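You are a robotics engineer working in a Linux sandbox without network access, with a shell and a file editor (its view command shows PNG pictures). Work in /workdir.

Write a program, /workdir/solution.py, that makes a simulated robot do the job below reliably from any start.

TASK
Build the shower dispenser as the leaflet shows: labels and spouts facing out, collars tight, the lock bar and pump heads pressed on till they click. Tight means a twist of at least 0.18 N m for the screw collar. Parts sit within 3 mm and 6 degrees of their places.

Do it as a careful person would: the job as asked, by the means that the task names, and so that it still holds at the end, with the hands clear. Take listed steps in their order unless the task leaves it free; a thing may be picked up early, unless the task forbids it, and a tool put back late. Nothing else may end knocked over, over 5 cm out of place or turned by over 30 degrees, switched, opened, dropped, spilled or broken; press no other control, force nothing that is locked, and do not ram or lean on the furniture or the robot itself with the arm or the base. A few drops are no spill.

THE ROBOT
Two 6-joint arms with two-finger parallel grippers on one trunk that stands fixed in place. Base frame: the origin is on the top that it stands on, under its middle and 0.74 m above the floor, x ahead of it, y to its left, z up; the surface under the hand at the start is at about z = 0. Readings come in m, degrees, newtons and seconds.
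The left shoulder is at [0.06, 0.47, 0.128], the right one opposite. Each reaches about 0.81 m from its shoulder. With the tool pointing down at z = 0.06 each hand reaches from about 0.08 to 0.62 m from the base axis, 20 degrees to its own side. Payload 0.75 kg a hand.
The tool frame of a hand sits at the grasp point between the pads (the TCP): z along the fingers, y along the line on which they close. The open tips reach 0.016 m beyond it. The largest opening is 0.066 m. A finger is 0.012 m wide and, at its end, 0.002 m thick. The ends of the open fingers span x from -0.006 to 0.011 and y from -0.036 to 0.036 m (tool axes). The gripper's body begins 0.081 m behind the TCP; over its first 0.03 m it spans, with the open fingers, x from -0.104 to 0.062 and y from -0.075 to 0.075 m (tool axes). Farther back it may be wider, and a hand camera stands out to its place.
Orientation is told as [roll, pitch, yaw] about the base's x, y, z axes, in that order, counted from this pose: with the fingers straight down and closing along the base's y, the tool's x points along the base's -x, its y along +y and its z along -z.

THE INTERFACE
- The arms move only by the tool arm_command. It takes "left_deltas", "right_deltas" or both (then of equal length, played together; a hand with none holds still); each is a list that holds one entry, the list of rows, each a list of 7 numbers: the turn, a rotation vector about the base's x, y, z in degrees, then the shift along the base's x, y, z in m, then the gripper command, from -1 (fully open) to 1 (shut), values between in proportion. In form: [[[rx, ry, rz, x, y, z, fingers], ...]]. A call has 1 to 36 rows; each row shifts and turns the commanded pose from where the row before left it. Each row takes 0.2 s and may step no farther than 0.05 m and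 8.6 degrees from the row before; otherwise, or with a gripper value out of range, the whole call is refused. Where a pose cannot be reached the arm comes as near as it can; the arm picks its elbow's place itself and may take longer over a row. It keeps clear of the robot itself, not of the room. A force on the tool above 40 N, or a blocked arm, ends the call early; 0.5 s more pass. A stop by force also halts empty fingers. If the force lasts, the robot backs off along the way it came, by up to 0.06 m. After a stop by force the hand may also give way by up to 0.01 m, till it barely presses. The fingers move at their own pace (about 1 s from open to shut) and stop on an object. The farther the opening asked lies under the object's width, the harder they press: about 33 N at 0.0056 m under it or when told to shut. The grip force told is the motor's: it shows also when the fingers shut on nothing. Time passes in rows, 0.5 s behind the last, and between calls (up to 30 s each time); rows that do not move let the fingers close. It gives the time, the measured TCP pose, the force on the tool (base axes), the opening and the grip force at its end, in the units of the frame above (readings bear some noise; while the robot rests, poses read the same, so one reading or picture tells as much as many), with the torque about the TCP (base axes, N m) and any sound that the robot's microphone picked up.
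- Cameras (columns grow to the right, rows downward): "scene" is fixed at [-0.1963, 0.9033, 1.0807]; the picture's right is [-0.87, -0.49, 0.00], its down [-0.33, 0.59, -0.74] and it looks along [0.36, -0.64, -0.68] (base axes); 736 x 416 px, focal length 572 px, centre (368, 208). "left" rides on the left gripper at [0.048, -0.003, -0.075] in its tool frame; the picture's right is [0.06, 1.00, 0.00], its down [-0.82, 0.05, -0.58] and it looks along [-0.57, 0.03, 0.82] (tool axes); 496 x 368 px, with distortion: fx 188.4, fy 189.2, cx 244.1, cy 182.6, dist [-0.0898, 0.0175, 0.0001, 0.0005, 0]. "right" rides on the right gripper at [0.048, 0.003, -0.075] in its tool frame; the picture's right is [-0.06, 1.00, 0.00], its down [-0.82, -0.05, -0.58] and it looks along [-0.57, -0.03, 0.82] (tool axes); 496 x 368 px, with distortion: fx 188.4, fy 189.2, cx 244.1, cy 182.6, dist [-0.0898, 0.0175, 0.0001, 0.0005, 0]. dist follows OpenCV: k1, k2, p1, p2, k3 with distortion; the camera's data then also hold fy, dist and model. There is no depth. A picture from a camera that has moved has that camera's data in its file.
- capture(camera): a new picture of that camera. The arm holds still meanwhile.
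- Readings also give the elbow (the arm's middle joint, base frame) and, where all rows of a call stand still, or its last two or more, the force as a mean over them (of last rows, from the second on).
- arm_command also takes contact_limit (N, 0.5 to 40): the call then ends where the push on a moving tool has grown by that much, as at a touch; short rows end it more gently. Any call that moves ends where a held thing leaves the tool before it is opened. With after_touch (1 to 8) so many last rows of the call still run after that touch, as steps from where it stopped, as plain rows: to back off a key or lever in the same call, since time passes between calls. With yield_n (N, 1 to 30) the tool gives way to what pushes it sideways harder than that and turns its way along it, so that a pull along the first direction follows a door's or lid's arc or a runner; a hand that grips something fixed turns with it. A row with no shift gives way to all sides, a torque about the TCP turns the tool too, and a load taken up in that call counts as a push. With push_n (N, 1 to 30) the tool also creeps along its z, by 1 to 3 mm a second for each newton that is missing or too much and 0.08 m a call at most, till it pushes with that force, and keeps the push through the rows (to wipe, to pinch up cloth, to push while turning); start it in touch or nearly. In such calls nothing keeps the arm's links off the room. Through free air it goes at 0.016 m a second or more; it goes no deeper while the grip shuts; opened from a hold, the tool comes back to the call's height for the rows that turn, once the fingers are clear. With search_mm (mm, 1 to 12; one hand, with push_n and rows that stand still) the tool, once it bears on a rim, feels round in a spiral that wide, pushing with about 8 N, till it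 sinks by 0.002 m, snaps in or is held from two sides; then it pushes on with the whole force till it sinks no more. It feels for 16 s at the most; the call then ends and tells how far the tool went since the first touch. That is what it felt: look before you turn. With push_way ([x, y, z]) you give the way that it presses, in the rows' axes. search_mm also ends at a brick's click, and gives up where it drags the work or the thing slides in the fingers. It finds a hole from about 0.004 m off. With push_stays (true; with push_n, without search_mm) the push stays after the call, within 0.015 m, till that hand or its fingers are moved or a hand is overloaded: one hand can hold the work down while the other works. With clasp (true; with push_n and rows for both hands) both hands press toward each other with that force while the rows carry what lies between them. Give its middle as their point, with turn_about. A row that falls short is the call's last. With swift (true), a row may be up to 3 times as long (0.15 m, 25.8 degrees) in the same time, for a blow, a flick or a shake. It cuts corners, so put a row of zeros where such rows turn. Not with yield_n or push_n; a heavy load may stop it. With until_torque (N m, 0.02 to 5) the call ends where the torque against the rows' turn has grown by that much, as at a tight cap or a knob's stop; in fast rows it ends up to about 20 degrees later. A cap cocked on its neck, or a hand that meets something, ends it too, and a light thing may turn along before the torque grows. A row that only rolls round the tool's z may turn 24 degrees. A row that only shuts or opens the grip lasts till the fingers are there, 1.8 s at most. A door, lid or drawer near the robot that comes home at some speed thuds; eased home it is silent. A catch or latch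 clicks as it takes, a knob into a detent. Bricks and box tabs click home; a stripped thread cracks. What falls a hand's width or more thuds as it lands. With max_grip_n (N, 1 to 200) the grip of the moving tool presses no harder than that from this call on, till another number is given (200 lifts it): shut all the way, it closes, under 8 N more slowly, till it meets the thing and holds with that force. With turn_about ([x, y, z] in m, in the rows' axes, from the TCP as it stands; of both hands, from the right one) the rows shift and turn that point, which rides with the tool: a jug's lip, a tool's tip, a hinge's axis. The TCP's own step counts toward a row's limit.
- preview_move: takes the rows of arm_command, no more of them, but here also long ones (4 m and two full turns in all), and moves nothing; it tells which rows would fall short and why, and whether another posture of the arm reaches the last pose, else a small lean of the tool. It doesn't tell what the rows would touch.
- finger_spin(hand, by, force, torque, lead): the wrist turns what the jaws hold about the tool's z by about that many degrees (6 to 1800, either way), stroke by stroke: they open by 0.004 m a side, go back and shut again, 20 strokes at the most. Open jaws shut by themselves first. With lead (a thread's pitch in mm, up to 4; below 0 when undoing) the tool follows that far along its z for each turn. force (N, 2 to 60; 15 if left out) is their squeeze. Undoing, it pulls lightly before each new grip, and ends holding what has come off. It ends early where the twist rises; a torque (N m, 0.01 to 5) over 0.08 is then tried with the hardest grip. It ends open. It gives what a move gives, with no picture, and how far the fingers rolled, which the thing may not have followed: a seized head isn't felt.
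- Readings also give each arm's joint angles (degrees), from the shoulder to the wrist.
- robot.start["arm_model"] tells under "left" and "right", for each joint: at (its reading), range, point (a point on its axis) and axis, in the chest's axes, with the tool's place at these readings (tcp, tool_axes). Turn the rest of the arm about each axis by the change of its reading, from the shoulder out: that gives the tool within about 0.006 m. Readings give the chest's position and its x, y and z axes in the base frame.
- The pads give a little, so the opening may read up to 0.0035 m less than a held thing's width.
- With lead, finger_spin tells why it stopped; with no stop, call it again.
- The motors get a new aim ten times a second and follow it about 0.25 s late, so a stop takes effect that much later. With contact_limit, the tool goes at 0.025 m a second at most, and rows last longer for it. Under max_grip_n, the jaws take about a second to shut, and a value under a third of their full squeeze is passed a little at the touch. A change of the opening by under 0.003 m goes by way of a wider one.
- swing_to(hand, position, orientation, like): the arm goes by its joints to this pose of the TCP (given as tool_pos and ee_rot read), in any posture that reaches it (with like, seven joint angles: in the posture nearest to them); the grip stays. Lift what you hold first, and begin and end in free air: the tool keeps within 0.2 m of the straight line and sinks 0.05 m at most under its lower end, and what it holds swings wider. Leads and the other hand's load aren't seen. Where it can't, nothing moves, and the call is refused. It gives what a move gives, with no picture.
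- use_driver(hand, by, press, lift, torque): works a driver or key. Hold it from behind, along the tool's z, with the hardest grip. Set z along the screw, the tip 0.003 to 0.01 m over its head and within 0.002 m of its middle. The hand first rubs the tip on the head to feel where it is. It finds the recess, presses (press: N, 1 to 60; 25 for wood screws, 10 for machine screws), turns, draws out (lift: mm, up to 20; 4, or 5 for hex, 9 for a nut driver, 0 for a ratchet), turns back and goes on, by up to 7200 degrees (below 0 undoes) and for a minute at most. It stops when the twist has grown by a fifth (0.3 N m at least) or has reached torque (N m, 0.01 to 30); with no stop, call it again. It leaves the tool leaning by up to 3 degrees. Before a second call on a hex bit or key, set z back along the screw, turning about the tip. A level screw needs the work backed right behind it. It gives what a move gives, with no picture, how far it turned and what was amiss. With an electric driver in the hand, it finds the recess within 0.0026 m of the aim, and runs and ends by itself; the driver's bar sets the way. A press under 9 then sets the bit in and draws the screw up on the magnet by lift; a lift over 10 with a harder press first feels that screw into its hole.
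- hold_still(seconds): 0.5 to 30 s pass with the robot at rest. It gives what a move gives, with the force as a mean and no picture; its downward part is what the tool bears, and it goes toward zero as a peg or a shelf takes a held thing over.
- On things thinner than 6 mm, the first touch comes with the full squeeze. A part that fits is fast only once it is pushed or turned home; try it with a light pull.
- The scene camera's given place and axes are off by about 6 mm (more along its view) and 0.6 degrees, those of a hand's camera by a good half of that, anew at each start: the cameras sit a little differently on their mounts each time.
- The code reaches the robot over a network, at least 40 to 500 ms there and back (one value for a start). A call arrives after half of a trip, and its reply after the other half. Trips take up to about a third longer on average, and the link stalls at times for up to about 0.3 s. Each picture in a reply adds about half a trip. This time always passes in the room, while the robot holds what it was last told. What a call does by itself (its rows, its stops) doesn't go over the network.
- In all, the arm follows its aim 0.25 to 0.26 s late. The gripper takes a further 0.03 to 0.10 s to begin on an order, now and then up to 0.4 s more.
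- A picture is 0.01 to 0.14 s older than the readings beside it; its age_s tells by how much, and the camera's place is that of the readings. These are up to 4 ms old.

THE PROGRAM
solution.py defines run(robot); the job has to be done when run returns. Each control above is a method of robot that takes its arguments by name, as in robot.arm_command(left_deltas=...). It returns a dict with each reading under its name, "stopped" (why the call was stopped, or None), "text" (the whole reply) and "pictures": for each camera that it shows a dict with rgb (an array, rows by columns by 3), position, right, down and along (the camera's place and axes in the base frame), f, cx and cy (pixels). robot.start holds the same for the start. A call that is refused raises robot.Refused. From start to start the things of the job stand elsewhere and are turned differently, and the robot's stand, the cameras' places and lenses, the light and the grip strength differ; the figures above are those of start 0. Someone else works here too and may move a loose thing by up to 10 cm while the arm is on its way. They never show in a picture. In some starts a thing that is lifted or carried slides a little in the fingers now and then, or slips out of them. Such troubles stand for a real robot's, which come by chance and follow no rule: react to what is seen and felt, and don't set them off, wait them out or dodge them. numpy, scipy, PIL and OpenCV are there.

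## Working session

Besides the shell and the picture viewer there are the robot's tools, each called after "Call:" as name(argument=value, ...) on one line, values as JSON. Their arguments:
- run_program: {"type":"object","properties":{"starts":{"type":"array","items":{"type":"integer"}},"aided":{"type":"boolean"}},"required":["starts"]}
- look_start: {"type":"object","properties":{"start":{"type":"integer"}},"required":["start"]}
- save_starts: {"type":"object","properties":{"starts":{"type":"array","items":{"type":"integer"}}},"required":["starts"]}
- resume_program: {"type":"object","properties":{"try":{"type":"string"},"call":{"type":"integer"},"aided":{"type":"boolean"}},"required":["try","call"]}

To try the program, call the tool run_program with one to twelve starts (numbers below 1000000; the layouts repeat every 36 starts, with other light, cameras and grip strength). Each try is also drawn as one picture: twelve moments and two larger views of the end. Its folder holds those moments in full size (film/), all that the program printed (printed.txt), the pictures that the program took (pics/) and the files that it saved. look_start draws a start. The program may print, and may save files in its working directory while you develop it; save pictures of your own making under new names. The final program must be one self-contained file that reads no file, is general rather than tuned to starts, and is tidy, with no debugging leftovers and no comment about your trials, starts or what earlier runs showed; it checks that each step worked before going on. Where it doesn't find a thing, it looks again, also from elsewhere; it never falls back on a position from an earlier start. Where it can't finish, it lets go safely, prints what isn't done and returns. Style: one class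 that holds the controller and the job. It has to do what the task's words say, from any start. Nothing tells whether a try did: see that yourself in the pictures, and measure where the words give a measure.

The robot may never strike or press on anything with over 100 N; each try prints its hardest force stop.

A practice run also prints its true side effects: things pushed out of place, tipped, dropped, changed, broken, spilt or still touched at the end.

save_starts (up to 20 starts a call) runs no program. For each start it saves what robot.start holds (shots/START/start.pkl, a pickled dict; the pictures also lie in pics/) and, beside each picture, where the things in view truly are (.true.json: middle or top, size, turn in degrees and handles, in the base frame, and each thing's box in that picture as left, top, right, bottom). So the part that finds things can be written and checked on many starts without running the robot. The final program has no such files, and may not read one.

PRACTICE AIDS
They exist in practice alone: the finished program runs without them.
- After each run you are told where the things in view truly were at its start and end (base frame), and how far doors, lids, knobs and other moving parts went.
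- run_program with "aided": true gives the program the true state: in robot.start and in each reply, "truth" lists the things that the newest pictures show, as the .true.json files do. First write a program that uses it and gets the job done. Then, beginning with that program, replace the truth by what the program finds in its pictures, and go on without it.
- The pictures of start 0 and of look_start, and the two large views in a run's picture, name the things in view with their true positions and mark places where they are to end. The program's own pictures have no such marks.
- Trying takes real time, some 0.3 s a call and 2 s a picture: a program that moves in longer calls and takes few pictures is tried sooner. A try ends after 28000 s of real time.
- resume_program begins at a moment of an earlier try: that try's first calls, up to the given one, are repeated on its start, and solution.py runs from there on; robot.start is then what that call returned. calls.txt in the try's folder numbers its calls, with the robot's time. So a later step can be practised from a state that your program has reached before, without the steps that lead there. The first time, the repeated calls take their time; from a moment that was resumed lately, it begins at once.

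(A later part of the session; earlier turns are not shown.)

```bash
cd /workdir; cat src/c_vis.py src/f_plan.py
```

```text
# ---------------------------------------------------------------- pictures

def project(view, points):
    local = (points - view.pose[:3, 3]) @ view.pose[:3, :3]
    depth = np.maximum(local[..., 2], 1e-3)
    x, y = local[..., 0] / depth, local[..., 1] / depth
    square = np.minimum(x * x + y * y, 6)
    k1, k2, p1, p2 = view.dist[:4]
    gain = 1 + square * (k1 + k2 * square) + 2 * (p1 * y + p2 * x)
    return np.stack([(x * gain + p2 * square) * view.focal[0] + view.centre[0],
                     (y * gain + p1 * square) * view.focal[1] + view.centre[1]], -1)


def read_map(image, pixels):
    """Values of a one-channel map at pixels; its border row stands for all that lies outside."""
    rows, columns = image.shape
    return image[np.clip(pixels[..., 1] + 0.5, 0, rows - 1).astype(np.intp),
                 np.clip(pixels[..., 0] + 0.5, 0, columns - 1).astype(np.intp)]


def paint_hull(view, mask, corners):
    """Marks what a convex body covers in a picture."""
    local = (corners - view.pose[:3, 3]) @ view.pose[:3, :3]
    if (local[:, 2] < 0.003).all():
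        return
    if (local[:, 2] < 0.003).any():
        local = between(np.repeat(local, len(local), 0), np.tile(local, (len(local), 1)), 12).reshape(-1, 3)
        local = local[local[:, 2] > 0.003]
    if len(local) < 3:
        return
    hull = cv2.convexHull((local[:, :2] / local[:, 2:]).astype(np.float32))[:, 0]
    rim = np.swapaxes(between(hull, np.roll(hull, -1, 0), 16), 0, 1).reshape(-1, 2)
    pixels = project(view, carry(view.pose, np.c_[rim, np.ones(len(rim))]))
    cv2.fillPoly(mask, [np.clip(pixels, -5000, 5000).round().astype(np.int32)], 1)


def finger_mask(view):
    """Pixels that the fingers or the picture's border spoil."""
    mask = np.zeros(view.image.shape[:2], np.uint8)
    for side in (-1, 1):
        for corners in FINGER_PARTS:
            paint_hull(view, mask, carry(view.tool, corners * (1, side, 1) + (0, side * view.opening / 2, 0)))
    mask = cv2.dilate(mask, np.ones((5, 5)))
    mask[:3] = mask[-12:] = mask[:, :3] = mask[:, -3:] = 1
    return mask


def cover_mask(view, things):
    """Pixels that the fingers or some known things take up."""
    mask = np.zeros_like(view.mask)
    for thing in things:
        for corners in thing.shape.hulls:
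            paint_hull(view, mask, carry(thing.pose, corners))
    return cv2.dilate(mask, np.ones((5, 5))) | view.mask


def log_colours(image):
    return np.log(cv2.GaussianBlur(image.astype(np.float32), (0, 0), 0.8) + 10)


def table_colour(image):
    """Log colour of the bluish table, from the part of a picture above the fingers."""
    colours = log_colours(image)[:135:2, 40:-40:2].reshape(-1, 3)
    warmth = colours[:, 0] - colours[:, 2]
    return np.median(colours[warmth < np.quantile(warmth, 0.5)], 0)


def ramp(value, low, high):
    return np.clip((value - low) / (high - low), 0, 1)


def colour_maps(image, table):
    """How well each pixel (0 to 255) fits each colour of the job, judged against the table's."""
    red, green, blue = np.moveaxis(log_colours(image) - table.astype(np.float32), -1, 0)
    warmth, greenness = red - blue, green - (red + blue) / 2
    bluish = ramp(warmth, 0.19, 0.09)
    is_green = ramp(greenness, 0.1, 0.2) * ramp(warmth, 0.4, 0.3)
    plain = (1 - bluish) * ramp(warmth, 0.68, 0.55) * (1 - is_green)
    on_table = bluish * (1 - is_green)
    light = green - np.median(green[on_table > 0.5]) if (on_table > 0.5).any() else green
    dark = ramp(light, -0.3, -0.55)
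    shine = ramp(light, 0.3, 0.5) * ramp(warmth, 0.68, 0.55) * (1 - is_green)
    maps = dict(table=on_table * (1 - shine), plain=np.maximum(plain, shine), green=is_green, dark=dark * (1 - is_green),
                pale=np.maximum(plain * ramp(light, -0.6, -0.3), shine),
                wood=ramp(warmth, 0.55, 0.68) * ramp(warmth, 1.45, 1.2), orange=ramp(warmth, 0.7, 1.1))
    return {name: (255 * one).astype(np.uint8) for name, one in maps.items()}


def edge_points(edges, pose, eye):
    """Edge samples in the base frame as seen from the eye: points, directions, outward normals."""
    points, along, outward = carry(pose, edges[:, :3]), edges[:, 3:6] @ pose[:3, :3].T, edges[:, 6:9] @ pose[:3, :3].T
    radius = edges[:, 9:10]
    sight = eye - points
    sight -= along * (sight * along).sum(1, keepdims=True)
    span = np.linalg.norm(sight, axis=1, keepdims=True) + 1e-9
    sideways = np.cross(along, sight / span) * np.sign(radius)
    sine = np.minimum(np.abs(radius) / span, 0.99)
    points = points + np.abs(radius) * (sideways * np.sqrt(1 - sine ** 2) + sight / span * sine)
    return points, along, np.where(radius != 0, sideways, outward)


def trace_edges(view, points, along, outward, contrast, reach):
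    """Looks across each edge for the picture's own edge: its offset in pixels, normal and weight."""
    pixels = project(view, points)
    tangent = unit(project(view, points + along * 1e-4) - pixels)
    normal = tangent[:, ::-1] * (-1, 1)
    normal *= np.where(((project(view, points + outward * 1e-4) - pixels) * normal).sum(1) < 0, -1, 1)[:, None]
    steps = np.arange(-2 * int(reach + 2), 2 * int(reach + 2) + 1) * 0.5
    grid = (pixels[:, None, None] + steps[:, None, None] * normal[:, None, None]
            + np.array([-1.0, 0, 1])[:, None] * tangent[:, None, None]).reshape(len(pixels), -1, 2)
    profile = cv2.remap(view.image.astype(np.float32), grid.astype(np.float32), None, cv2.INTER_CUBIC,
                        borderMode=cv2.BORDER_REPLICATE)
    profile = profile.reshape(len(pixels), len(steps), 3, 3).mean(2)
    slope = (profile[:, 3:] + profile[:, 2:-1] - profile[:, 1:-2] - profile[:, :-3]) / 2
    steps = steps[1:-2] + 0.25
    grey = slope.mean(2)
    strength = np.hypot(np.where(contrast[:, None] == 0, grey, np.maximum(-contrast[:, None] * grey, 0)),
                        2 * np.linalg.norm(slope - grey[..., None], axis=2))
    peak = (strength[:, 1:-1] >= strength[:, :-2]) & (strength[:, 1:-1] > strength[:, 2:])
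    merit = peak * np.sqrt(strength[:, 1:-1]) * np.exp(-0.5 * (steps[1:-1] / (0.6 * reach)) ** 2)
    row, best = np.arange(len(pixels)), merit.argmax(1) + 1
    before, at, after = strength[row, best - 1], strength[row, best], strength[row, best + 1]
    offset = steps[best] + 0.25 * (before - after) / np.minimum(before - 2 * at + after, -1e-6)
    weight = ramp(at, 2, 10) * (np.abs(offset) < reach) * (merit.max(1) > 0)
    return np.clip(offset, -reach, reach), normal, weight


def fit_pose(thing, views, slack, others=(), reaches=(5, 3.5, 2.5, 2, 1.5), prior=None, masked=True):
    """Fits a thing's edges to pictures, within slack (three turns, three shifts) of a prior pose.

    Gives the pose, its covariance, the number of edge samples in view, the share that fit (match) and how
    many more fit than not (proof). For these two, samples that crowd together in a picture count as one.
    """
    edges, pose = thing.shape.edges, thing.pose
    prior = pose if prior is None else prior
    stiffness = np.diag(1 / np.asarray(slack, float) ** 2) if np.ndim(slack) == 1 else np.linalg.inv(slack)
    blockers = gather(others)
    in_view = []
    for view in views:
        points = edge_points(edges, pose, view.pose[:3, 3])[0]
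        pixels = project(view, points)
        free = read_map(view.mask, pixels) == 0 if masked else (pixels[:, 1] > 4) & (pixels[:, 1] < len(view.mask) - 4)
        if free.any():
            free[free] = ~hidden_by(blockers, view.pose[:3, 3], points[free])
        in_view.append(np.flatnonzero(free))
    seen = tried = matched = 0
    information = stiffness
    for reach in reaches:
        information, pull = stiffness.copy(), stiffness @ step_between(pose, prior)
        own = gather([Record(shape=thing.shape, pose=pose)])
        seen = tried = matched = 0
        for view, chosen in zip(views, in_view):
            if len(chosen) < 4:
                continue
            points, along, outward = edge_points(edges[chosen], pose, view.pose[:3, 3])
            keep = ~hidden_by(own, view.pose[:3, 3], points)
            if not keep.any():
                continue
            points = points[keep]
            offset, normal, weight = trace_edges(view, points, along[keep], outward[keep], edges[chosen[keep], 10], reach)
            pixels = project(view, points)
            gain = ((project(view, points + 1e-5 * np.eye(3)[:, None]) - pixels) * normal).sum(-1).T / 1e-5
            slope = np.c_[np.cross(points - pose[:3, 3], gain), gain]
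            trust = weight / (1 + (offset / (0.3 * reach)) ** 2)
            information += slope.T @ (slope * trust[:, None])
            pull += slope.T @ (trust * offset)
            shares = 1 / ramp(cdist(pixels, pixels), 6, 0).sum(1)
            seen, tried = seen + len(points), tried + shares.sum()
            matched += shares @ (np.minimum(3 * weight, 1) * (np.abs(offset) < 0.8))
        pose = nudged(pose, np.linalg.solve(information, pull))
    return Record(pose=pose, spread=np.linalg.inv(information), seen=seen, match=matched / max(tried, 1), proof=2 * matched - tried)


def colour_score(views, masks, probes, poses):
    """For each pose, how well the pictures' colours agree with a shape's probes (-1 to 1)."""
    total, weights = np.zeros(len(poses)), np.full(len(poses), 0.3)
    for view, mask in zip(views, masks):
        middle = project(view, poses[:, :3, 3])
        near = np.flatnonzero((np.abs(middle - view.centre) < view.centre + 60).all(1))
        agree, count = np.zeros(len(near)), np.zeros(len(near))
        for points, colour, weight in probes:
            pixels = project(view, carry(poses[near], points))
            free = 1 - read_map(mask, pixels)
            value = read_map(view.colours[colour.removeprefix("not ")], pixels)
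            agree += weight * (free * (value / 127.5 - 1)).mean(1) * (-1 if colour.startswith("not ") else 1)
            count += weight * free.mean(1)
        whole = sum(weight for _, _, weight in probes)
        weight = (count / whole) ** 2 * np.minimum(0.3 / np.linalg.norm(poses[near, :3, 3] - view.pose[:3, 3], axis=1), 1.5) ** 2
        total[near] += weight * agree / np.maximum(count, 1e-6)
        weights[near] += weight
    return total / weights


def search(model, views, masks, area, count, beside=()):
    """The best-looking poses for a shape within area (x from, x to, y from, y to) and beside some things, with their scores."""
    cells = lattice(np.arange(area[0], area[1], model.cell), np.arange(area[2], area[3], model.cell), [0])
    for thing in beside:
        cells = cells[distance_to(gather([thing]), cells + 0.003 * UP) > 0.006]
    for probes, most in (([(points[:1], *rest) for points, *rest in model.core], 6000), (model.core, model.places)):
        merit = colour_score(views, masks, probes, frame(cells))
        cells = cells[np.argsort(-merit)[:min(most, (merit > -0.1).sum())]]
    poses = upright(cells[:, None], between(-model.period / 2, model.period / 2, model.yaws)).reshape(-1, 4, 4)
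    scores = colour_score(views, masks, model.probes, poses)
    best = []
    while len(best) < count and scores.max(initial=0) > 0.1:
        best.append(Record(pose=poses[scores.argmax()], score=scores.max()))
        scores[np.linalg.norm(poses[:, :2, 3] - best[-1].pose[:2, 3], axis=1) < 0.02] = 0
    return best


# ---------------------------------------------------------------- planning
# The arm and what it holds are modelled as balls: centre and radius.

OPEN = 0.066
PINCH = np.array([0.003, 0, 0.008])
HOVER = 0.04
BODY_BALLS = np.array([(0, y, -0.096, 0.022) for y in (-0.06, -0.03, 0, 0.03, 0.06)] + [
    (0.05, 0, -0.087, 0.019), (0.028, 0, -0.1, 0.018), (-0.045, 0, -0.136, 0.032),
    (-0.084, -0.009, -0.122, 0.036), (-0.084, 0.009, -0.122, 0.036), (0, 0, -0.125, 0.042), (0, 0, -0.16, 0.046), (0, 0, -0.2, 0.05)])


def fixture(*solids):
    return Record(kind="fixture", pose=np.eye(4), shape=shape([], list(solids)))


# The robot keeps its hands off its arms' feet by a margin of its own.
FEET = [fixture(cylinder(0.116, 0, 0.076, x, y), cylinder(0.065, 0, 0.17, x, y), block(0.08, 0.045, 0, 0.06, x - 0.08, y))
        for x, y, _ in SHOULDER.values()]
FIXTURES = [fixture(block(2, 2, -1, 0)), fixture(block(0.1, 2, 0, 1, x=0.82)), *(fixture(block(2, 0.1, 0, 1, y=y)) for y in (-0.89, 0.89)),
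            fixture(cylinder(0.05, 0, 0.06), cylinder(0.035, 0, 1)), *FEET,
            *(fixture(block(0.085, 0.085, 0, 0.076, x, y)) for x, y, _ in SHOULDER.values())]
LEANS = np.array([0, 10, 20, 30, 40, 50, 60, -10, -20, -30]) * DEG
BODY_LEANS = np.array([-90, -30, 30, 40, 50, 60, 90, 115]) * DEG
SEEN_END_ON = LEANS < 0


def pinches(point, width, yaws=range(0, 360, 10), risk=0.0, ahead=0.0, cant=0.0, weak=0.0, leans=LEANS):
    """Grasps at a point of a part, or so far ahead of it, from these sides and at each lean.

    risk: their cost at a seat, for each lean. cant: one finger reaches deeper by this angle, for a part that lies aslant.
    weak: their cost on the table, where they hold less surely than others.
    """
    tools = (upright(point, np.array(yaws)[None] * DEG) @ frame((ahead, 0, -abs(cant) * width / 2), turn(0, cant))
             @ tool_at(FOOT, 0, leans[:, None]) @ frame(-PINCH))
    grasps = np.recarray(tools.shape[:2], [("tool", float, (4, 4)), ("width", float), ("opening", float), ("risk", float), ("weak", float)])
    grasps.tool, grasps.width, grasps.opening, grasps.risk = tools, width, min(width + 0.018, OPEN), np.reshape(risk, (-1, 1))
    grasps.weak = weak + 10 * abs(cant)
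    return grasps


def part(grasps, rise, balls, gates, play, spins=False, clicks=False):
    """How a part is handled: by these sets of grasps, and lifted by rise out of its seat.

    gates: the narrow places on its way down into the seat, each with the heights at which it begins
    and ends, the points of the part that must pass it, and how near they must come.
    play: held up higher than this over its seat, it hangs on a rim. spins: it fits its seat from any
    of its sides. clicks: it is pressed on.
    """
    return Record(grasps=np.concatenate([one.ravel() for one in grasps]).view(np.recarray), sides=grasps[0].shape[1] if spins else 1,
                  rise=rise, balls=np.array(balls, float), gates=gates, play=play, clicks=clicks)


FOOT, PIN_HOLES, SPOUT = np.zeros(3), lattice([0], [-POST_Y, POST_Y], [0]), lattice([-0.036, -0.02, 0], [-0.01, 0.01], [0.024])
BOTTLE_PART = part([pinches(0.1345 * UP, 0.0256, range(0, 360, 15), 6 * SEEN_END_ON + 0.4 * (LEANS == 0))]
                   + [pinches(height * UP, 2 * BOTTLE_HALF, range(0, 360, 90), np.inf, leans=BODY_LEANS)
                      for height in (0.07, 0.085)], 0.052,
                   [(0, 0, z, 0.032) for z in (0.026, 0.05, 0.075, 0.1)], [(0.045, 0.028, FOOT, 0.0009), (0.007, 0, FOOT, 0.004)], 0.006)
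PARTS = {**dict.fromkeys(COLOURS, BOTTLE_PART),
         "pump": part([pinches(0.0145 * UP, 0.0138, range(0, 360, 15), 5 * SEEN_END_ON)], 0.137,
                      [(0, 0, -0.003, 0.014)] + [(0, 0, z, 0.008) for z in np.linspace(-0.12, -0.02, 8)],
                      [(0.133, 0.098, TUBE_END * UP, 0.0015), (0.04, 0, FOOT, 0.001)], 0.006, spins=True),
         "collar": part([pinches(0.0115 * UP, 0.0344, risk=(LEANS / (16 * DEG)) ** 2)], 0.054,
                        [(x, y, 0.009, 0.012) for x, y, _ in circle(0, 0.008, 4)],
                        [(0.051, 0.026, FOOT, 0.0012), (0.02, 0, FOOT, 0.0005)], 0.003, spins=True),
         "bar": part([pinches(height * UP, 0.054, (90, 270), risk) for height, risk in ((-0.002, 0), (0.001, 1.5), (0.0085, 12))]
                     + [pinches(0.0085 * UP, 0.054, (90, 270), np.inf, ahead) for ahead in (-0.025, 0.025)]
                     + [pinches(0.0097 * UP, 0.054, (90, 270), np.inf, ahead, cant * DEG)
                        for ahead in (-0.025, 0, 0.025) for cant in (-12, -6, 6, 12)], 0.068,
                     [(x, y, 0.003, 0.011) for x, y, _ in lattice([-0.018, 0.018], np.linspace(-0.123, 0.123, 13), [0])],
                     [(0.028, 0, PIN_HOLES, 0.0008)], 0.007, spins=True, clicks=True),
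         "head": part([pinches(0.013 * UP, 0.0252, np.add.outer([0, 180], [-24, -12, 0, 12, 24]).ravel()),
                       pinches(0.013 * UP, 0.0252, (-38, 38, 142, 218), 1.0),
                       pinches((-0.0123, 0, 0.014), 0.0497, (80, 90, 100, 260, 270, 280), np.inf, weak=4)], HOVER,
                      [(0, 0, 0.011, 0.014), (-0.02, 0, 0.018, 0.006), (-0.032, 0, 0.018, 0.006)],
                      [(0.018, 0, FOOT, 0.0005)], 0.009, clicks=True)}
HOPS = np.array([(1.3, 0), (-1.3, 0), (0.5, 1.2), (0.5, -1.2), (-0.7, -1.1), (-0.7, 1.1), (0, 0), (2.6, 0), (-2.6, 0),
                 (1.9, 1.6), (1.9, -1.6), (-1.9, -1.6), (-1.9, 1.6), (0, 2.4), (0, -2.4)]) / 1000 @ np.eye(2, 3)

# Ever wider searches for a path: the number of corners, the room kept, the longest straight way,
# the share by which the arm may draw in, and how far the tool may lean out.
ROADMAPS = [(150, 0.022, np.inf, 0.35, 0), (400, 0.02, 0.15, 0.65, 0), (500, 0.014, 0.13, 0.65, 25 * DEG), (700, 0.008, 0.11, 0.65, 25 * DEG)]


def hand_balls(opening):
    z = np.array([15.5, 12.5, 9, 4, -2, -10, -20, -32, -46, -62, -76]) / 1000
    inner, outer = np.interp(z, [-0.045, -0.005], [0.005, 0]), np.interp(z, [-0.042, 0.017], [0.024, 0.0018])
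    radius = (outer - inner) / 2
    back = np.interp(z, [-0.076, -0.052, 0.0154], [-0.018, -0.0237, -0.002]) + 0.7 * radius
    front = np.interp(z, [-0.076, -0.042, 0.0174], [0.021, 0.024, 0.009]) - 0.7 * radius
    return np.vstack([np.c_[x, side * (opening / 2 + inner + radius), z, radius]
                      for x in (back, front) for side in (-1, 1)] + [BODY_BALLS])


def gaps_to(arm, joints, balls, things, far=0.03):
    """For each set of joint angles, the gap (up to far) between the arm and each of some things, and between its hand and itself."""
    elbow, wrist, tool = arm_chain(arm.hand, joints + arm.offsets)
    links = [elbow + (end - elbow) * share for end, shares in ((wrist, (0, 0.2, 0.4, 0.6, 0.8)), (SHOULDER[arm.hand], (0.2, 0.4)))
             for share in shares]
    centres = carry(tool, balls[:, :3])
    upper, offsets = (elbow - SHOULDER[arm.hand])[:, None], centres - SHOULDER[arm.hand]
    offsets -= upper * np.clip((offsets * upper).sum(2, keepdims=True) / UPPER_ARM ** 2, 0, 1)
    own_gap = (np.linalg.norm(offsets, axis=2) - balls[:, 3]).min(1) - 0.04
    points = carry(arm.foot, np.concatenate([centres, np.stack(links, 1)], 1).reshape(-1, 3))
    radii = np.tile(np.r_[balls[:, 3], [0.045] * len(links)], len(joints))
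    gaps = np.full((len(joints), len(things)), far)
    for k, thing in enumerate(things):
        corners = carry(thing.pose, np.vstack(thing.shape.hulls))
        low, high, near = corners.min(0) - far, corners.max(0) + far, np.flatnonzero(points[:, 2] - radii < corners[:, 2].max() + far)
        near = near[((points[near] + radii[near, None] > low) & (points[near] - radii[near, None] < high)).all(1)]
        if len(near):
            np.minimum.at(gaps[:, k], near // (len(balls) + len(links)), distance_to(gather([thing]), points[near]) - radii[near])
    return np.c_[gaps, own_gap]


def clearance(arm, joints, balls, things):
    return gaps_to(arm, joints, balls, things).min(1)


def column_costs(arm, tools, opening, rise, things):
    """How awkward it is to come straight down from rise to each tool pose; infinite where it can't be."""
    heights = np.r_[0, 0.012, np.linspace(0.026, rise, int(rise / 0.025) + 1)]
    joints = motor_joints(arm, frame(tools[:, None, :3, 3] + heights[:, None] * UP, tools[:, None, :3, :3]))
    margin = joint_margin(joints).min(1)
    usable = (margin > 3 * DEG) & (np.ptp(joints, axis=1).max(1) < 70 * DEG)
    costs = np.full(len(tools), np.inf)
    if usable.any():
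        gaps = clearance(arm, joints[usable].reshape(-1, 6), hand_balls(opening), things).reshape(usable.sum(), -1)
        room = gaps[:, 1:].min(1)
        costs[usable] = np.where((gaps[:, 0] > -0.0012) & (room > 0.0015), 3 * ramp(room, 0.007, 0.0015), np.inf)
        body_room = clearance(arm, joints[usable, :3].reshape(-1, 6), BODY_BALLS, things).reshape(-1, 3).min(1)
        costs[usable] += 4 * ramp(np.minimum(body_room, clearance(arm, joints[usable, 0], hand_balls(opening), FEET)), 0.014, 0)
    lean = np.arccos(np.clip(-tools[:, 2, 2], -1, 1))
    return costs + (lean / (30 * DEG)) ** 2 + ramp(margin, 15 * DEG, 3 * DEG) + 0.2 * (joints[:, 0, 5] / np.pi) ** 2


def pair_grasps(handling, taking, leaving):
    """The cheapest cost of taking a part and leaving it, and the grasp at each end."""
    taking, leaving = taking.reshape(-1, handling.sides), leaving.reshape(-1, handling.sides)
    total = taking.min(1) + leaving.min(1)
    best, grasps = total.argmin(), handling.grasps.reshape(taking.shape)
    return total[best], grasps[best, taking[best].argmin()], grasps[best, leaving[best].argmin()]


def plan_path(arm, goal, balls, things, high, random):
    """The corners of a free path through joint space, or None. high: it keeps above the bottles where it can."""
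    ends = np.array([arm.joints, goal])
    poses = true_tool(arm, ends)
    end_gaps = gaps_to(arm, ends, balls, things)
    end_room = np.minimum(end_gaps, np.maximum(end_gaps.min(1, keepdims=True), 0))

    def free(joints, room):
        away = np.linalg.norm(true_tool(arm, joints)[:, None, :3, 3] - poses[:, :3, 3], axis=2)
        away += 0.03 * np.abs(joints[:, None] - ends).max(2)
        return (gaps_to(arm, joints, balls, things) >= np.minimum((end_room - 0.003 + 5.5 * room * away[..., None]).min(1), room)).all(1)

    for count, room, longest, inward, lean in ROADMAPS:
        share = np.clip(random.uniform(-0.6, 1.6, (4 * count, 1)), 0, 1)
        middle = true_tool(arm, ends[0] + share * (ends[1] - ends[0]))
        shifts = random.normal(0, 0.06, (4 * count, 3)) * (1, 1, 0) + random.uniform(0, 0.3, (4 * count, 1)) * UP
        shifts += inward * random.uniform(0, 1, (4 * count, 1)) ** 1.5 * (SHOULDER[arm.hand] - middle[:, :3, 3]) * (1, 1, 0)
        lifts = [raised(pose, height) for pose in poses for height in (0.02, 0.05, 0.09, 0.13, 0.17, 0.21)]
        nodes = motor_joints(arm, np.concatenate([lifts, shifted(middle, shifts)]))
        nodes[len(lifts)::6] = random.normal(ends[random.integers(2, size=len(nodes))], 9 * DEG)[len(lifts)::6]
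        nodes[len(lifts)::2, 4] -= random.uniform(0, lean, len(nodes))[len(lifts)::2]
        nodes = nodes[joint_margin(nodes) > 3 * DEG]
        nodes = np.vstack([ends, nodes[free(nodes, room)][:count]])
        tools = true_tool(arm, nodes)
        low = high * ramp((carry(tools, balls[:, :3])[..., 2] - balls[:, 3]).min(1), 0.17, 0.12)
        offsets = tools[:, None, :3, 3] - tools[:, :3, 3]
        costs = (np.linalg.norm(offsets, axis=2) + 0.05 * np.linalg.norm(nodes[:, None] - nodes, axis=2) + 0.04
                 + 3 * np.maximum(low[:, None], low) * np.linalg.norm(offsets[..., :2], axis=2))
        costs[np.linalg.norm(offsets, axis=2) > longest], passed = 0, set()
        for _ in range(300):
            before, route = dijkstra(costs, indices=1, return_predecessors=True)[1], [0]
            while before[route[-1]] >= 0:
                route.append(before[route[-1]])
            if len(route) == 1:
                break
            for a, b in zip(route, route[1:]):
                if (a, b) not in passed and not free(spaced(arm.hand, nodes[[a, b]], 0.008, 3 * DEG), room).all():
                    costs[a, b] = costs[b, a] = 0
                    break
                passed.add((a, b))
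            else:
                return nodes[route]
    return None


def choose_look(arm, lens, points, normals, things, balls, distance, random):
    """Joint angles from which the camera shows most of some points well, and how well (0 to 1).

    lens is any picture of that camera; normals, where not zero, tell which way each point faces.
    """
    count = 3000
    aim = points[random.integers(len(points), size=count)]
    yaw, lean = random.uniform(-np.pi, np.pi, count), random.uniform(-15, 45, count) * DEG
    tools = tool_at(np.zeros((count, 3)), yaw, lean)
    cameras = tools @ arm.mount
    sight = unit(np.c_[random.uniform(-0.3, 0.3, count), random.uniform(-0.6, -0.1, count), np.ones(count)])
    eyes = aim - (cameras[:, :3, :3] @ sight[..., None])[..., 0] * distance * random.uniform(0.8, 1.7, (count, 1))
    tools[:, :3, 3] = eyes - cameras[:, :3, 3]
    joints = motor_joints(arm, tools)
    usable = np.flatnonzero((joint_margin(joints) > 6 * DEG) & (tools[:, 2, 3] > 0.2))[:250]
    if len(usable):
        usable = usable[clearance(arm, joints[usable], balls, things) > 0.025]
    blockers, best = gather(things), (None, 0)
    for k in usable:
        pixels = project(lens, carry(lens.pose @ inverse(tools[k] @ arm.mount), points))
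        rays = eyes[k] - points
        span = np.linalg.norm(rays, axis=1)
        worth = (1 - read_map(lens.mask, pixels)) * np.minimum(distance / span, 1)
        worth *= np.where(normals.any(1), ramp((rays * normals).sum(1) / span, 0.15, 0.55), 1)
        penalty = 1 - 0.03 * np.abs(joints[k] - arm.joints).max()
        if worth.mean() * penalty > best[1]:
            best = max(best, (joints[k], (worth * ~hidden_by(blockers, eyes[k], points)).mean() * penalty), key=lambda pair: pair[1])
    return best
```

```bash
cd /workdir; cat src/m_ctl.py; sed -n 1,150p src/b_shape.py; cat dev/rp.py dev/ed.py dev/mk.py
```

```text
# ------------------------------------------------------ controller and job

PARKED = {hand: joints_for(hand, tool_at((0.3, 0.5 * side, 0.27), -90 * DEG * side)) for hand, side in SIDE.items()}
SURVEY = [(0.3, 0.5, 0.235, -90, 0), (0.3, 0.34, 0.235, -90, 0), (0.28, 0.18, 0.235, -90, 0), (0.27, 0.03, 0.235, -90, 0),
          (0.25, -0.04, 0.235, -85, 22), (0.2, 0.05, 0.27, -150, -15), (0.3, 0.1, 0.235, -170, 0), (0.2, 0.3, 0.235, -170, 0),
          (0.17, 0.22, 0.235, -20, 0), (0.27, 0.05, 0.235, 0, 0), (0.33, 0.1, 0.27, 0, 25), (0.42, 0.2, 0.235, 0, 10),
          (0.42, 0.45, 0.235, 0, 10), (0.22, 0.62, 0.25, 140, 0)]
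INVENTORY = {"leaflet": 1, "rack": 1, "pump": 3, "orange": 1, "green": 1, "white": 1, "bar": 1, "rest": 1, "collar": 3, "head": 3}
BAYS = {"orange": BAY_PITCH, "white": 0.0, "green": -BAY_PITCH}
RELAY_COST, DETOUR_COST = 3.0, 60.0
TOUCH, BUMP, SNUG, TIGHT = 5.5, 20, 0.08, 0.26
COLLAR_GRIP, COLLAR_OPENING, STROKE_END = 0.0145, 0.048, 125 * DEG


class Setback(Exception):
    """A step did not work as planned."""


class DispenserBuilder:
    """Drives the two arms and builds the dispenser."""

    def __init__(self, robot):
        self.robot = robot
        self.arms = {hand: Record(hand=hand, offsets=np.zeros(6), mount=CAMERA_MOUNT[hand], foot=np.eye(4), table=None,
                                  lead=np.zeros(6), asked=OPEN, held=None) for hand in SIDE}
        self.things, self.views, self.sounds, self.built, self.last_seen = [], [], [], {}, {}
        self.bumps = np.zeros((0, 3))
        self.random, self.restless = np.random.default_rng(0), 0.0
        self.note(robot.start)

    # -- readings

    def note(self, reading):
        """Takes in a reply's readings. Gives why the call was stopped, if it was."""
        self.reading = reading
        for hand, arm in self.arms.items():
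            axes = Rotation.from_euler("xyz", reading[hand + "_ee_rot"], degrees=True).as_matrix() @ TOOL_DOWN
            arm.joints = joints_for(hand, frame(reading[hand + "_tool_pos"], axes))
            arm.opening, arm.force = reading[hand + "_opening"], np.array(reading[hand + "_force"])
            arm.twist = abs(reading[hand + "_torque"][2])
        self.sounds += [str(reading["heard"])] if reading.get("heard") else []
        return reading.get("stopped")

    def heard(self, sound):
        return any(sound in one for one in self.sounds)

    def tool(self, arm):
        return true_tool(arm, arm.joints)

    def picture(self, arm):
        shot = self.robot.capture(camera=arm.hand)["pictures"][arm.hand]
        left, _, right = np.linalg.svd(np.c_[shot["right"], shot["down"], shot["along"]])
        told = frame(shot["position"], left @ right) @ inverse(CAMERA_MOUNT[arm.hand])
        view = Record(hand=arm.hand, image=np.array(shot["rgb"], np.uint8), joints=joints_for(arm.hand, told),
                      opening=arm.opening, dist=np.array(shot["dist"]), focal=np.array([shot["f"], shot["fy"]]),
                      centre=np.array([shot["cx"], shot["cy"]]))
        settle_view(view, arm)
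        if arm.table is not None:
            view.colours = colour_maps(view.image, arm.table)
        return view

    # -- motion

    def anchor(self, arm, joints=None):
        """Aims an arm by an absolute command (by default where it is), so that its aim is known."""
        if joints is None:
            joints = arm.joints + np.mean(joint_slack(arm.hand, arm.joints), 0)
        pose = tool_pose(arm.hand, joints)
        angles = Rotation.from_matrix(pose[:3, :3] @ TOOL_DOWN).as_euler("xyz", degrees=True)
        try:
            self.note(self.robot.swing_to(hand=arm.hand, position=pose[:3, 3].tolist(), orientation=angles.tolist(),
                                          like=np.insert(joints / DEG * MIRROR[arm.hand], 2, 0).tolist()))
            arm.lead = joints - arm.joints
        except self.robot.Refused:
            arm.lead = np.clip(arm.lead, *joint_slack(arm.hand, arm.joints))

    def follow(self, arm, path, **options):
        """Runs the joints through a path, a row for each entry, leading them by their slack."""
        path = np.vstack([arm.joints, path])
        low, high = joint_slack(arm.hand, path)
        leads = [arm.lead]
        for step, below, above in zip(np.diff(path, axis=0), low[1:], high[1:]):
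            leads.append(np.where(step > 0.03 * DEG, above, np.where(step < -0.03 * DEG, below, np.clip(leads[-1], below, above))))
        return self.aim(arm, np.vstack([path[0] + leads[1], path[1:] + leads[1:]]), **options)

    def aim(self, arm, aims, **options):
        """Sends the joints' aim through some values, a row for each, and keeps track of its lead."""
        aims = np.vstack([arm.joints + arm.lead, aims])
        poses = tool_pose(arm.hand, np.vstack([aims[0]] + [spaced(arm.hand, pair, 0.047, 8.3 * DEG)[1:] for pair in zip(aims, aims[1:])]))
        stopped = self.send(arm, [step_between(a, b) for a, b in zip(poses, poses[1:])] + [np.zeros(6)], **options)
        if not stopped:
            arm.lead = aims[-1] - arm.joints
        return stopped

    def send(self, arm, steps, **options):
        """Sends steps of the commanded pose, with the fingers at the opening last asked for."""
        rows = [[*(step[:3] / DEG).tolist(), *step[3:].tolist(), float(np.clip(1 - 2 * arm.asked / OPEN, -1, 1))]
                for step in steps]
        for first in range(0, len(rows), 36):
            stopped = self.note(self.robot.arm_command(**{arm.hand + "_deltas": [rows[first:first + 36]]}, **options))
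            if stopped:
                arm.lead = np.zeros(6)
            if arm.held is not None and "left the tool" in (stopped or ""):
                self.note(self.robot.hold_still(seconds=1))
            if arm.held is not None and arm.opening < 0.003:
                thing, arm.held = arm.held, None
                thing.pose = self.tool(arm) @ arm.hold
                self.lose(thing, f"the {thing.kind} slipped out of the fingers")
            if stopped:
                return stopped
        return None

    def glide(self, arm, pose):
        """Moves the tool straight to a pose, or as far as it reaches; on the way down, slowly and only till a bump."""
        start = self.tool(arm)
        step = step_between(start, pose)
        pace, options = (0.005, {"contact_limit": BUMP}) if step[5] < -0.006 else (0.012, {})
        rows = int(np.ceil(max(np.linalg.norm(step[3:]) / pace, np.linalg.norm(step[:3]) / (5 * DEG), 1)))
        path = motor_joints(arm, np.array([nudged(start, step * (k + 1) / rows) for k in range(rows)]))
        path = path[:np.cumprod(joint_margin(path) > min(joint_margin(arm.joints), 0) - 2 * DEG).sum()]
        return self.follow(arm, path, **options) if len(path) else None

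    def correct(self, arm, pose, point=PINCH):
        """Takes one careful step toward a pose, judged at a point of the tool."""
        point = np.reshape(point, (-1, 3)).mean(0)
        now = self.tool(arm) @ frame(point)
        error = step_between(now, pose @ frame(point))
        sinking = abs(error[5]) > 0.0018
        weights = 1 / np.array([DEG, DEG, DEG, 0.0002, 0.0002, 0.0003 if sinking else 0.001])
        damping = 1 / (np.array([1, 3, 3, 1.5, 3, 3] if sinking else [1, 0.25, 0.3, 1.5, 1, 3]) * DEG)
        slope = weights[:, None] * np.array([step_between(now, true_tool(arm, arm.joints + 1e-5 * one) @ frame(point)) / 1e-5
                                             for one in np.eye(6)]).T
        change = np.linalg.solve(slope.T @ slope + np.diag(damping ** 2), slope.T @ (error * weights * [0.7, 0.7, 0.7, 0.7, 0.7, 1]))
        low, high = joint_slack(arm.hand, arm.joints)
        slack = np.where(change > 0, np.maximum(high - arm.lead, 0), np.minimum(low - arm.lead, 0))
        change += slack * (0.5 * ramp(np.abs(change), 0.03 * DEG, 0.1 * DEG) + 0.4 * ramp(np.abs(change), 0.2 * DEG, 0.6 * DEG))
        return self.aim(arm, arm.joints + arm.lead + np.outer([0.5, 1], change))

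    def miss(self, arm, pose, point=PINCH):
        """How far a point of the tool is from where a pose would put it: sideways, and above it."""
        error = np.reshape(carry(self.tool(arm), point) - carry(pose, point), (-1, 3))
        return np.linalg.norm(error[:, :2], axis=1).max(), error[:, 2].mean()

    def settle(self, arm, pose, point=PINCH, within=0.0006, tries=6):
        for _ in range(tries):
            aside, above = self.miss(arm, pose, point)
            if aside < within and abs(above) < 0.002 or np.linalg.norm(arm.force) > 22:
                return
            self.correct(arm, pose, point)

    def lower(self, arm, pose, point=PINCH, stride=0.004):
        """Steers down to a pose in short strides till it is there, touches or clicks. Gives the height left."""
        stalls, sounds, unloaded = 0, len(self.sounds), np.inf
        while stalls < 2 and len(self.sounds) == sounds:
            above, unloaded = self.miss(arm, pose, point)[1], min(unloaded, max(arm.force[2], 0))
            if above < 0.0008 or self.correct(arm, raised(pose, max(above - stride, min(above - 0.002, 0))), point):
                break
            sunk = above - self.miss(arm, pose, point)[1]
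            stalls = stalls + 1 if sunk < 0.0006 else 0
            if sunk < stride / 2 and arm.force[2] > unloaded + TOUCH:
                break
        return self.miss(arm, pose, point)[1]

    def press(self, arm, force):
        """Pushes straight down with a force."""
        self.send(arm, np.zeros((10, 6)), push_n=force, push_way=[0, 0, -1])
        arm.lead = np.zeros(6)

    def roll(self, arm, angle, pace, sink=0.0, **options):
        """Rolls the tool by so much in each row while it sinks. Gives why it was stopped, if it was."""
        shares = np.linspace(0, 1, int(abs(angle) / pace) + 2)[1:, None]
        path = motor_joints(arm, shifted(self.tool(arm), -sink * shares * UP))
        path[:, 5:] += angle * shares
        return self.follow(arm, path, **options)

    def shut_fingers(self, arm, force=200):
        arm.asked = 0
        self.send(arm, [np.zeros(6)], max_grip_n=force)

    def open_fingers(self, arm, opening):
        """Opens the fingers; the robot may shift the arm's aim as it lets go, so that is set anew."""
        arm.asked = opening
        self.send(arm, [np.zeros(6)], max_grip_n=200)
        self.anchor(arm)

    def rise(self, arm, height):
        self.glide(arm, raised(self.tool(arm), height))

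    def obstacles(self, but=None):
        return FIXTURES + [thing for thing in self.things if thing is not but]

    def balls(self, arm):
        """The hand, with what it holds."""
        if arm.held is None:
            return hand_balls(max(arm.opening, arm.asked))
        balls = PARTS[arm.held.kind].balls
        return np.vstack([hand_balls(arm.opening), np.c_[carry(arm.hold, balls[:, :3]), balls[:, 3]]])

    def sweep(self, arm, corners, pace=0.036):
        """Goes from corner to corner through joint space, the slower the nearer it passes something."""
        for corner in corners:
            path = spaced(arm.hand, [arm.joints, corner], 0.002, 0.4 * DEG)[1:]
            room = clearance(arm, path, self.balls(arm), self.obstacles(arm.held))
            clock = np.cumsum(0.002 / np.interp(room, [0.006, 0.022], [0.006, pace]))
            if self.follow(arm, path[np.diff(np.ceil(clock / clock[-1] * np.ceil(clock[-1])), append=np.inf) > 0]):
                raise Setback(f"the {arm.hand} arm was stopped on its way")
            if np.abs(arm.lead - np.clip(arm.lead, *joint_slack(arm.hand, arm.joints))).max() > 2.5 * DEG:
                self.anchor(arm)

    def travel(self, arm, joints, high=True):
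        """Goes round all known things to some joint angles; the other arm makes room first."""
        for other in self.arms.values():
            if other is not arm and np.abs(other.joints - PARKED[other.hand]).max() > 10 * DEG:
                self.travel_alone(other, PARKED[other.hand])
        self.travel_alone(arm, joints, high)

    def travel_alone(self, arm, joints, high=True):
        corners = plan_path(arm, joints, self.balls(arm), self.obstacles(arm.held), high, self.random)
        if corners is None:
            raise Setback(f"the {arm.hand} arm finds no free way")
        self.sweep(arm, corners[1:], 0.036 if arm.held is None else 0.026)


# ------------------------------------------------------------------ shapes
# An edge sample is: point, direction, outward normal, radius of the rod that it is the
# silhouette of, and contrast (1: lighter inside, -1: darker inside, 0: either).
# A solid is: centre, half sizes, and 1 for a cylinder about z or 0 for a box.

def samples(points, direction, outward, radius, contrast):
    count = len(points)
    return np.c_[points, np.broadcast_to(direction, (count, 3)), np.broadcast_to(outward, (count, 3)),
                 np.broadcast_to(radius, count), np.full(count, contrast)]


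def between(a, b, count):
    a, b = np.asarray(a, float), np.asarray(b, float)
    return a + np.multiply.outer((np.arange(count) + 0.5) / count, b - a)


def circle(z, radius, count, x=0.0, y=0.0, arc=(0, 2 * np.pi)):
    angle = between(*arc, count)
    return np.c_[x + radius * np.cos(angle), y + radius * np.sin(angle), np.full(count, z)]


def lattice(xs, ys, zs):
    return np.stack(np.meshgrid(xs, ys, zs, indexing="ij"), -1).reshape(-1, 3).astype(float)


def line(a, b, count, outward=(0, 0, 0), contrast=0):
    return samples(between(a, b, count), unit(np.subtract(b, a)), outward, 0, contrast)


def ring(z, radius, count, contrast=0, x=0.0, y=0.0, arc=(0, 2 * np.pi)):
    outward = circle(0, 1, count, arc=arc)
    return samples(circle(z, radius, count, x, y, arc), np.cross(UP, outward), outward, 0, contrast)


def rod(a, b, radius, count, contrast=0):
    return np.vstack([samples(between(a, b, count), unit(np.subtract(b, a)), (0, 0, 0), side * radius, contrast)
                      for side in (-1, 1)])


def torus(z, radius, thickness, count, arc):
    """The outline of a rounded rim."""
    return samples(circle(z, radius - thickness, count, arc=arc), np.cross(UP, circle(0, 1, count, arc=arc)), (0, 0, 0), thickness, 0)


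def rectangle(x, y, z, along_x, along_y, contrast=0, shift=0.0):
    return np.vstack(
        [line((-x, shift + k * y, z), (x, shift + k * y, z), along_x, (0, k, 0), contrast) for k in (-1, 1)]
        + [line((k * x, shift - y, z), (k * x, shift + y, z), along_y, (k, 0, 0), contrast) for k in (-1, 1)])


def block(half_x, half_y, bottom, top, x=0.0, y=0.0):
    return [x, y, (bottom + top) / 2, half_x, half_y, (top - bottom) / 2, 0]


def cylinder(radius, bottom, top, x=0.0, y=0.0):
    return [x, y, (bottom + top) / 2, radius, radius, (top - bottom) / 2, 1]


def shape(edges, solids, probes=(), core=None, period=0.0, yaws=1, cell=0.005, places=400):
    """probes: (points, colour, weight) that a search tests, at so many yaws, on a grid of this cell;
    core: probes that hold at any yaw, and pick so many places; period: the span of the yaws."""
    solids = np.array(solids, float).reshape(-1, 7)
    hulls = [solid[:3] + solid[3:6] * (np.r_[circle(-1, 1.08, 8), circle(1, 1.08, 8)] if solid[6]
                                       else lattice([-1, 1], [-1, 1], [-1, 1])) for solid in solids]
    return Record(edges=np.vstack([np.zeros((0, 11)), *edges]), solids=solids, hulls=hulls, probes=probes, core=core,
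                  period=period, yaws=yaws, cell=cell, places=places)


BAY_PITCH, POST_Y, POST_TOP, PIN_TOP, CRADLE_FLOOR, CRADLE_RIM = 0.068, 0.12, 0.1335, 0.149, 0.007, 0.045


def cradle_shape():
    edges = [rectangle(0.0396, 0.1347, 0.007, 8, 24)]
    solids = [block(0.0396, 0.1347, 0, 0.007), block(0.0116, 0.1566, 0, 0.0036)]
    for k in (-1, 1):
        edges += [line((k * 0.0307, -0.1, CRADLE_RIM), (k * 0.0307, 0.1, CRADLE_RIM), 20, (k, 0, 0), 1),
                  line((k * 0.0272, -0.1, CRADLE_RIM), (k * 0.0272, 0.1, CRADLE_RIM), 20, (-k, 0, 0), 1),
                  line((-0.025, k * 0.0951, CRADLE_RIM), (0.025, k * 0.0951, CRADLE_RIM), 8, (0, -k, 0), 1),
                  rectangle(0.025, 0.0069, CRADLE_RIM, 8, 0, 1, k * 0.034),
                  line((-0.0116, k * 0.1566, 0.0036), (0.0116, k * 0.1566, 0.0036), 4, (0, k, 0)),
                  rectangle(0.0116, 0.009, 0.0036, 0, 3, 0, k * 0.147),
                  rod((0, k * POST_Y, 0.05), (0, k * POST_Y, POST_TOP), 0.0069, 10),
                  ring(POST_TOP, 0.0069, 10, 1, y=k * POST_Y),
                  rod((0, k * POST_Y, 0.1355), (0, k * POST_Y, 0.146), 0.003, 3)]
        solids += [block(0.00175, 0.1026, 0, CRADLE_RIM, x=k * 0.02895),
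                   block(0.0307, 0.00375, 0, CRADLE_RIM, y=k * 0.09885),
                   block(0.0307, 0.0069, 0, CRADLE_RIM, y=k * 0.034),
                   cylinder(0.0069, 0, POST_TOP, y=k * POST_Y), cylinder(0.003, POST_TOP, PIN_TOP, y=k * POST_Y)]
    probes = [(lattice([-0.03, 0, 0.03], np.linspace(-0.125, 0.125, 7), [0.007]), "plain", 1),
              (np.r_[lattice([-0.058, 0.058], np.linspace(-0.13, 0.13, 7), [0.007]),
                     lattice([-0.028, 0.028], [-0.15, 0.15], [0.007])], "table", 1)]
    return shape(edges, solids, probes, [(circle(0.007, 0.015, 3), "plain", 1)], np.pi, 45, 0.006, 1500)


BOTTLE_TOP, BOTTLE_SHOULDER, BOTTLE_HALF, NECK_RADIUS = 0.141, 0.1244, 0.0248, 0.0128
RACK_TOP, RACK_PITCH, TUBE_END, PUMP_TOP = 0.136, 0.06, -0.125, 0.04
COLLAR_RADIUS, COLLAR_TOP, HEAD_TOP, BAR_THICKNESS = 0.017, 0.0184, 0.022, 0.006
REST_LENGTH, REST_TOP = 0.204, 0.014
THREAD_START, THREAD_LENGTH, THREAD_PITCH, HEAD_SEAT = -0.005, 0.006, 0.003, 0.027


def bottle_shape(colour):
    """Origin: the middle of its foot. The label is on its -x face."""
    inner = BOTTLE_HALF - 0.005
    edges = [rod((x, y, 0.01), (x, y, 0.118), 0.005, 10) for x in (-inner, inner) for y in (-inner, inner)]
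    edges += [ring(BOTTLE_TOP, 0.0102, 16, -1), rod((0, 0, 0.127), (0, 0, 0.139), NECK_RADIUS, 2)]
    for k in (-1, 1):
        edges += [line((-inner, k * BOTTLE_HALF, z), (inner, k * BOTTLE_HALF, z), 5, (0, k, 0)) for z in (0.0027, 0.1217)]
        edges += [line((k * BOTTLE_HALF, -inner, z), (k * BOTTLE_HALF, inner, z), 5, (k, 0, 0)) for z in (0.0027, 0.1217)]
    solids = [block(BOTTLE_HALF, inner, 0.0027, 0.1217), block(inner, BOTTLE_HALF, 0.0027, 0.1217),
              block(0.0232, 0.0232, 0, 0.1235), cylinder(NECK_RADIUS, 0.12, BOTTLE_TOP - 0.001)]
    corners = [-0.02, 0.02]
    probes = [(lattice(corners, corners, [0.12]), colour, 2), (lattice(corners, corners, [0.02, 0.07]), colour, 1),
              (circle(0.135, 0.008, 3), colour, 0.5), (circle(0.125, 0.048, 8), "not " + colour, 1)]
    return shape(edges, solids, probes, [(circle(0.12, 0.018, 5), colour, 2), (lattice([0], [0], [0.02, 0.07]), colour, 1)], np.pi / 2, 6)


def fallen_shape(colour):
    """What a search tests for a bottle that lies on its side. Origin: under its body's middle. The neck points along x."""
    along = np.linspace(-0.054, 0.054, 5)
    probes = [(lattice(along, [-0.021, 0.021], [0.045]), colour, 2), (lattice([-0.054, -0.02, 0.072], [0], [0.03]), colour, 1),
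              (np.r_[lattice(along, [-0.042, 0.042], [0.04]), lattice([-0.076, 0.078], [-0.024, 0.024], [0.04])], "not " + colour, 1.5)]
    return shape([], [], probes, [(circle(0.04, 0.021, 8), colour, 1)], 2 * np.pi, 48, places=800)


def pump_shape(capped=False):
    """Origin: the underside of its flange. capped: as it looks under its tight collar."""
    edges = [rod((0, 0, 0.008), (0, 0, 0.02), 0.0069, 4), ring(0.021, 0.0068, 14),
             rod((0, 0, 0.025), (0, 0, 0.038), 0.0038, 3), ring(PUMP_TOP, 0.0027, 8)]
    solids = [cylinder(0.0067, 0, 0.0208), cylinder(0.0038, 0, PUMP_TOP - 0.0005), cylinder(0.0133, 0, 0.003),
              cylinder(0.0084, -0.026, 0), cylinder(0.0031, TUBE_END, 0)]
    if capped:
        edges += [ring(0.0065, 0.0073, 14, 1), ring(0.0065, 0.0172, 20)]
        solids += [cylinder(0.017, -0.011, 0.0065)]
    else:
        edges += [ring(0.003, 0.0133, 20), ring(0, 0.0133, 16, 1), rod((0, 0, -0.004), (0, 0, -0.024), 0.0084, 3, 1),
                  rod((0, 0, -0.04), (0, 0, -0.12), 0.0031, 8, 1), ring(TUBE_END, 0.0031, 8, 1)]
    probes = [(np.r_[circle(0.003, 0.009, 6), between((0, 0, 0.01), (0, 0, 0.04), 3)], "pale", 1),
              (circle(0.003, 0.02, 8), "not pale", 1)]
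    return shape(edges, solids, probes, probes, cell=0.003, places=3000)


def rack_shape():
    edges = [rectangle(0.02, 0.095, RACK_TOP, 4, 16)]
    edges += [line((x, y, 0.005), (x, y, 0.13), 6) for x in (-0.02, 0.02) for y in (-0.095, 0.095)]
    solids = [block(0.02, 0.095, RACK_TOP - 0.008, RACK_TOP)] + [block(0.02, 0.00475, 0, RACK_TOP, y=y) for y in (-0.09025, 0.09025)]
    probes = [(lattice([-0.014, 0.014], [-0.088, -0.03, 0.03, 0.088], [RACK_TOP]), "wood", 2),
              (lattice([-0.012, 0.012], [-0.09, 0.09], [0.02, 0.07]), "wood", 1),
"offline survey from a clean run's pictures"
from u import *
def pics(run): return [f for f in sorted(glob.glob(f'/workdir/runs/{run}/pics/*.png'),key=lambda f:int(os.path.basename(f).split('_')[0])) if '000_' not in f and 'scene' not in f]
def pv(B,f,opening=.066):
    hand=f[:-4].split('_')[-1];p=json.load(open(f[:-3]+'json'));p['rgb']=cv2.imread(f)[...,::-1].copy();arm=B.arms[hand]
    v=mkview(p,hand,opening,arm.table);settle_view(v,arm);v.n=int(os.path.basename(f).split('_')[0]);return v
def replay(run,collect=True):
    B=DispenserBuilder.__new__(DispenserBuilder);B.note=lambda r:None;B.__init__(Record(start=None));del B.note
    F=pics(run)[:28]
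    for arm in B.arms.values():
        views=[pv(B,f) for f in F if arm.hand in f];arm.joints=PARKED[arm.hand];arm.opening=OPEN
        arm.table=np.median([table_colour(v.image) for v in views],0);arm.fingers=sight_fingers(views[:7]) or sight_fingers(views)
        arm.mount,arm.lens=inverse(arm.fingers.seen),views[0]
        for v in views: v.colours=colour_maps(v.image,arm.table);settle_view(v,arm)
        B.views+=views
    B.cradle=calibrate_on_cradle(B.arms,B.views);B.add(B.cradle)
    for k in INVENTORY if collect else (): B.collect(k)
    return B
if __name__=='__main__':
    run=sys.argv[1];B=replay(run);d={k:v for k,v in vars(B).items() if k!='robot'};pickle.dump((0,d),open(f'/workdir/v/{run}.state','wb'))
    for a in B.arms.values(): print(a.hand,a.offsets/DEG,step_between(CAMERA_MOUNT[a.hand],a.mount)*np.repeat([1/DEG,1e3],3))
    for t in B.things: print(t.kind,t.pose[:3,3]*1e3,round(yaw_of(t.pose)/DEG),'m%.2f/%d'%(getattr(t,'match',1),getattr(t,'seen',0)))
def rep(f,a,b,n=1):
    p='/workdir/src/'+f;s=open(p).read();assert s.count(a)>=1 and (n==0 or s.count(a)==n),(f,a,s.count(a));open(p,'w').write(s.replace(a,b))
def cut(f,a,z,b):
    "replace from a up to (not including) z"
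    p='/workdir/src/'+f;s=open(p).read();i=s.index(a);j=s.index(z,i+1) if z else len(s);open(p,'w').write(s[:i]+b+s[j:])
import glob,sys
s=''.join(open(f).read() for f in sorted(glob.glob('/workdir/src/[a-z]_*.py')))
for f in sys.argv[1:]: s+='\n\n'+open(f).read()
open('/workdir/solution.py','w').write(s);compile(s,'solution.py','exec');print(len(s.splitlines()),'lines')
```

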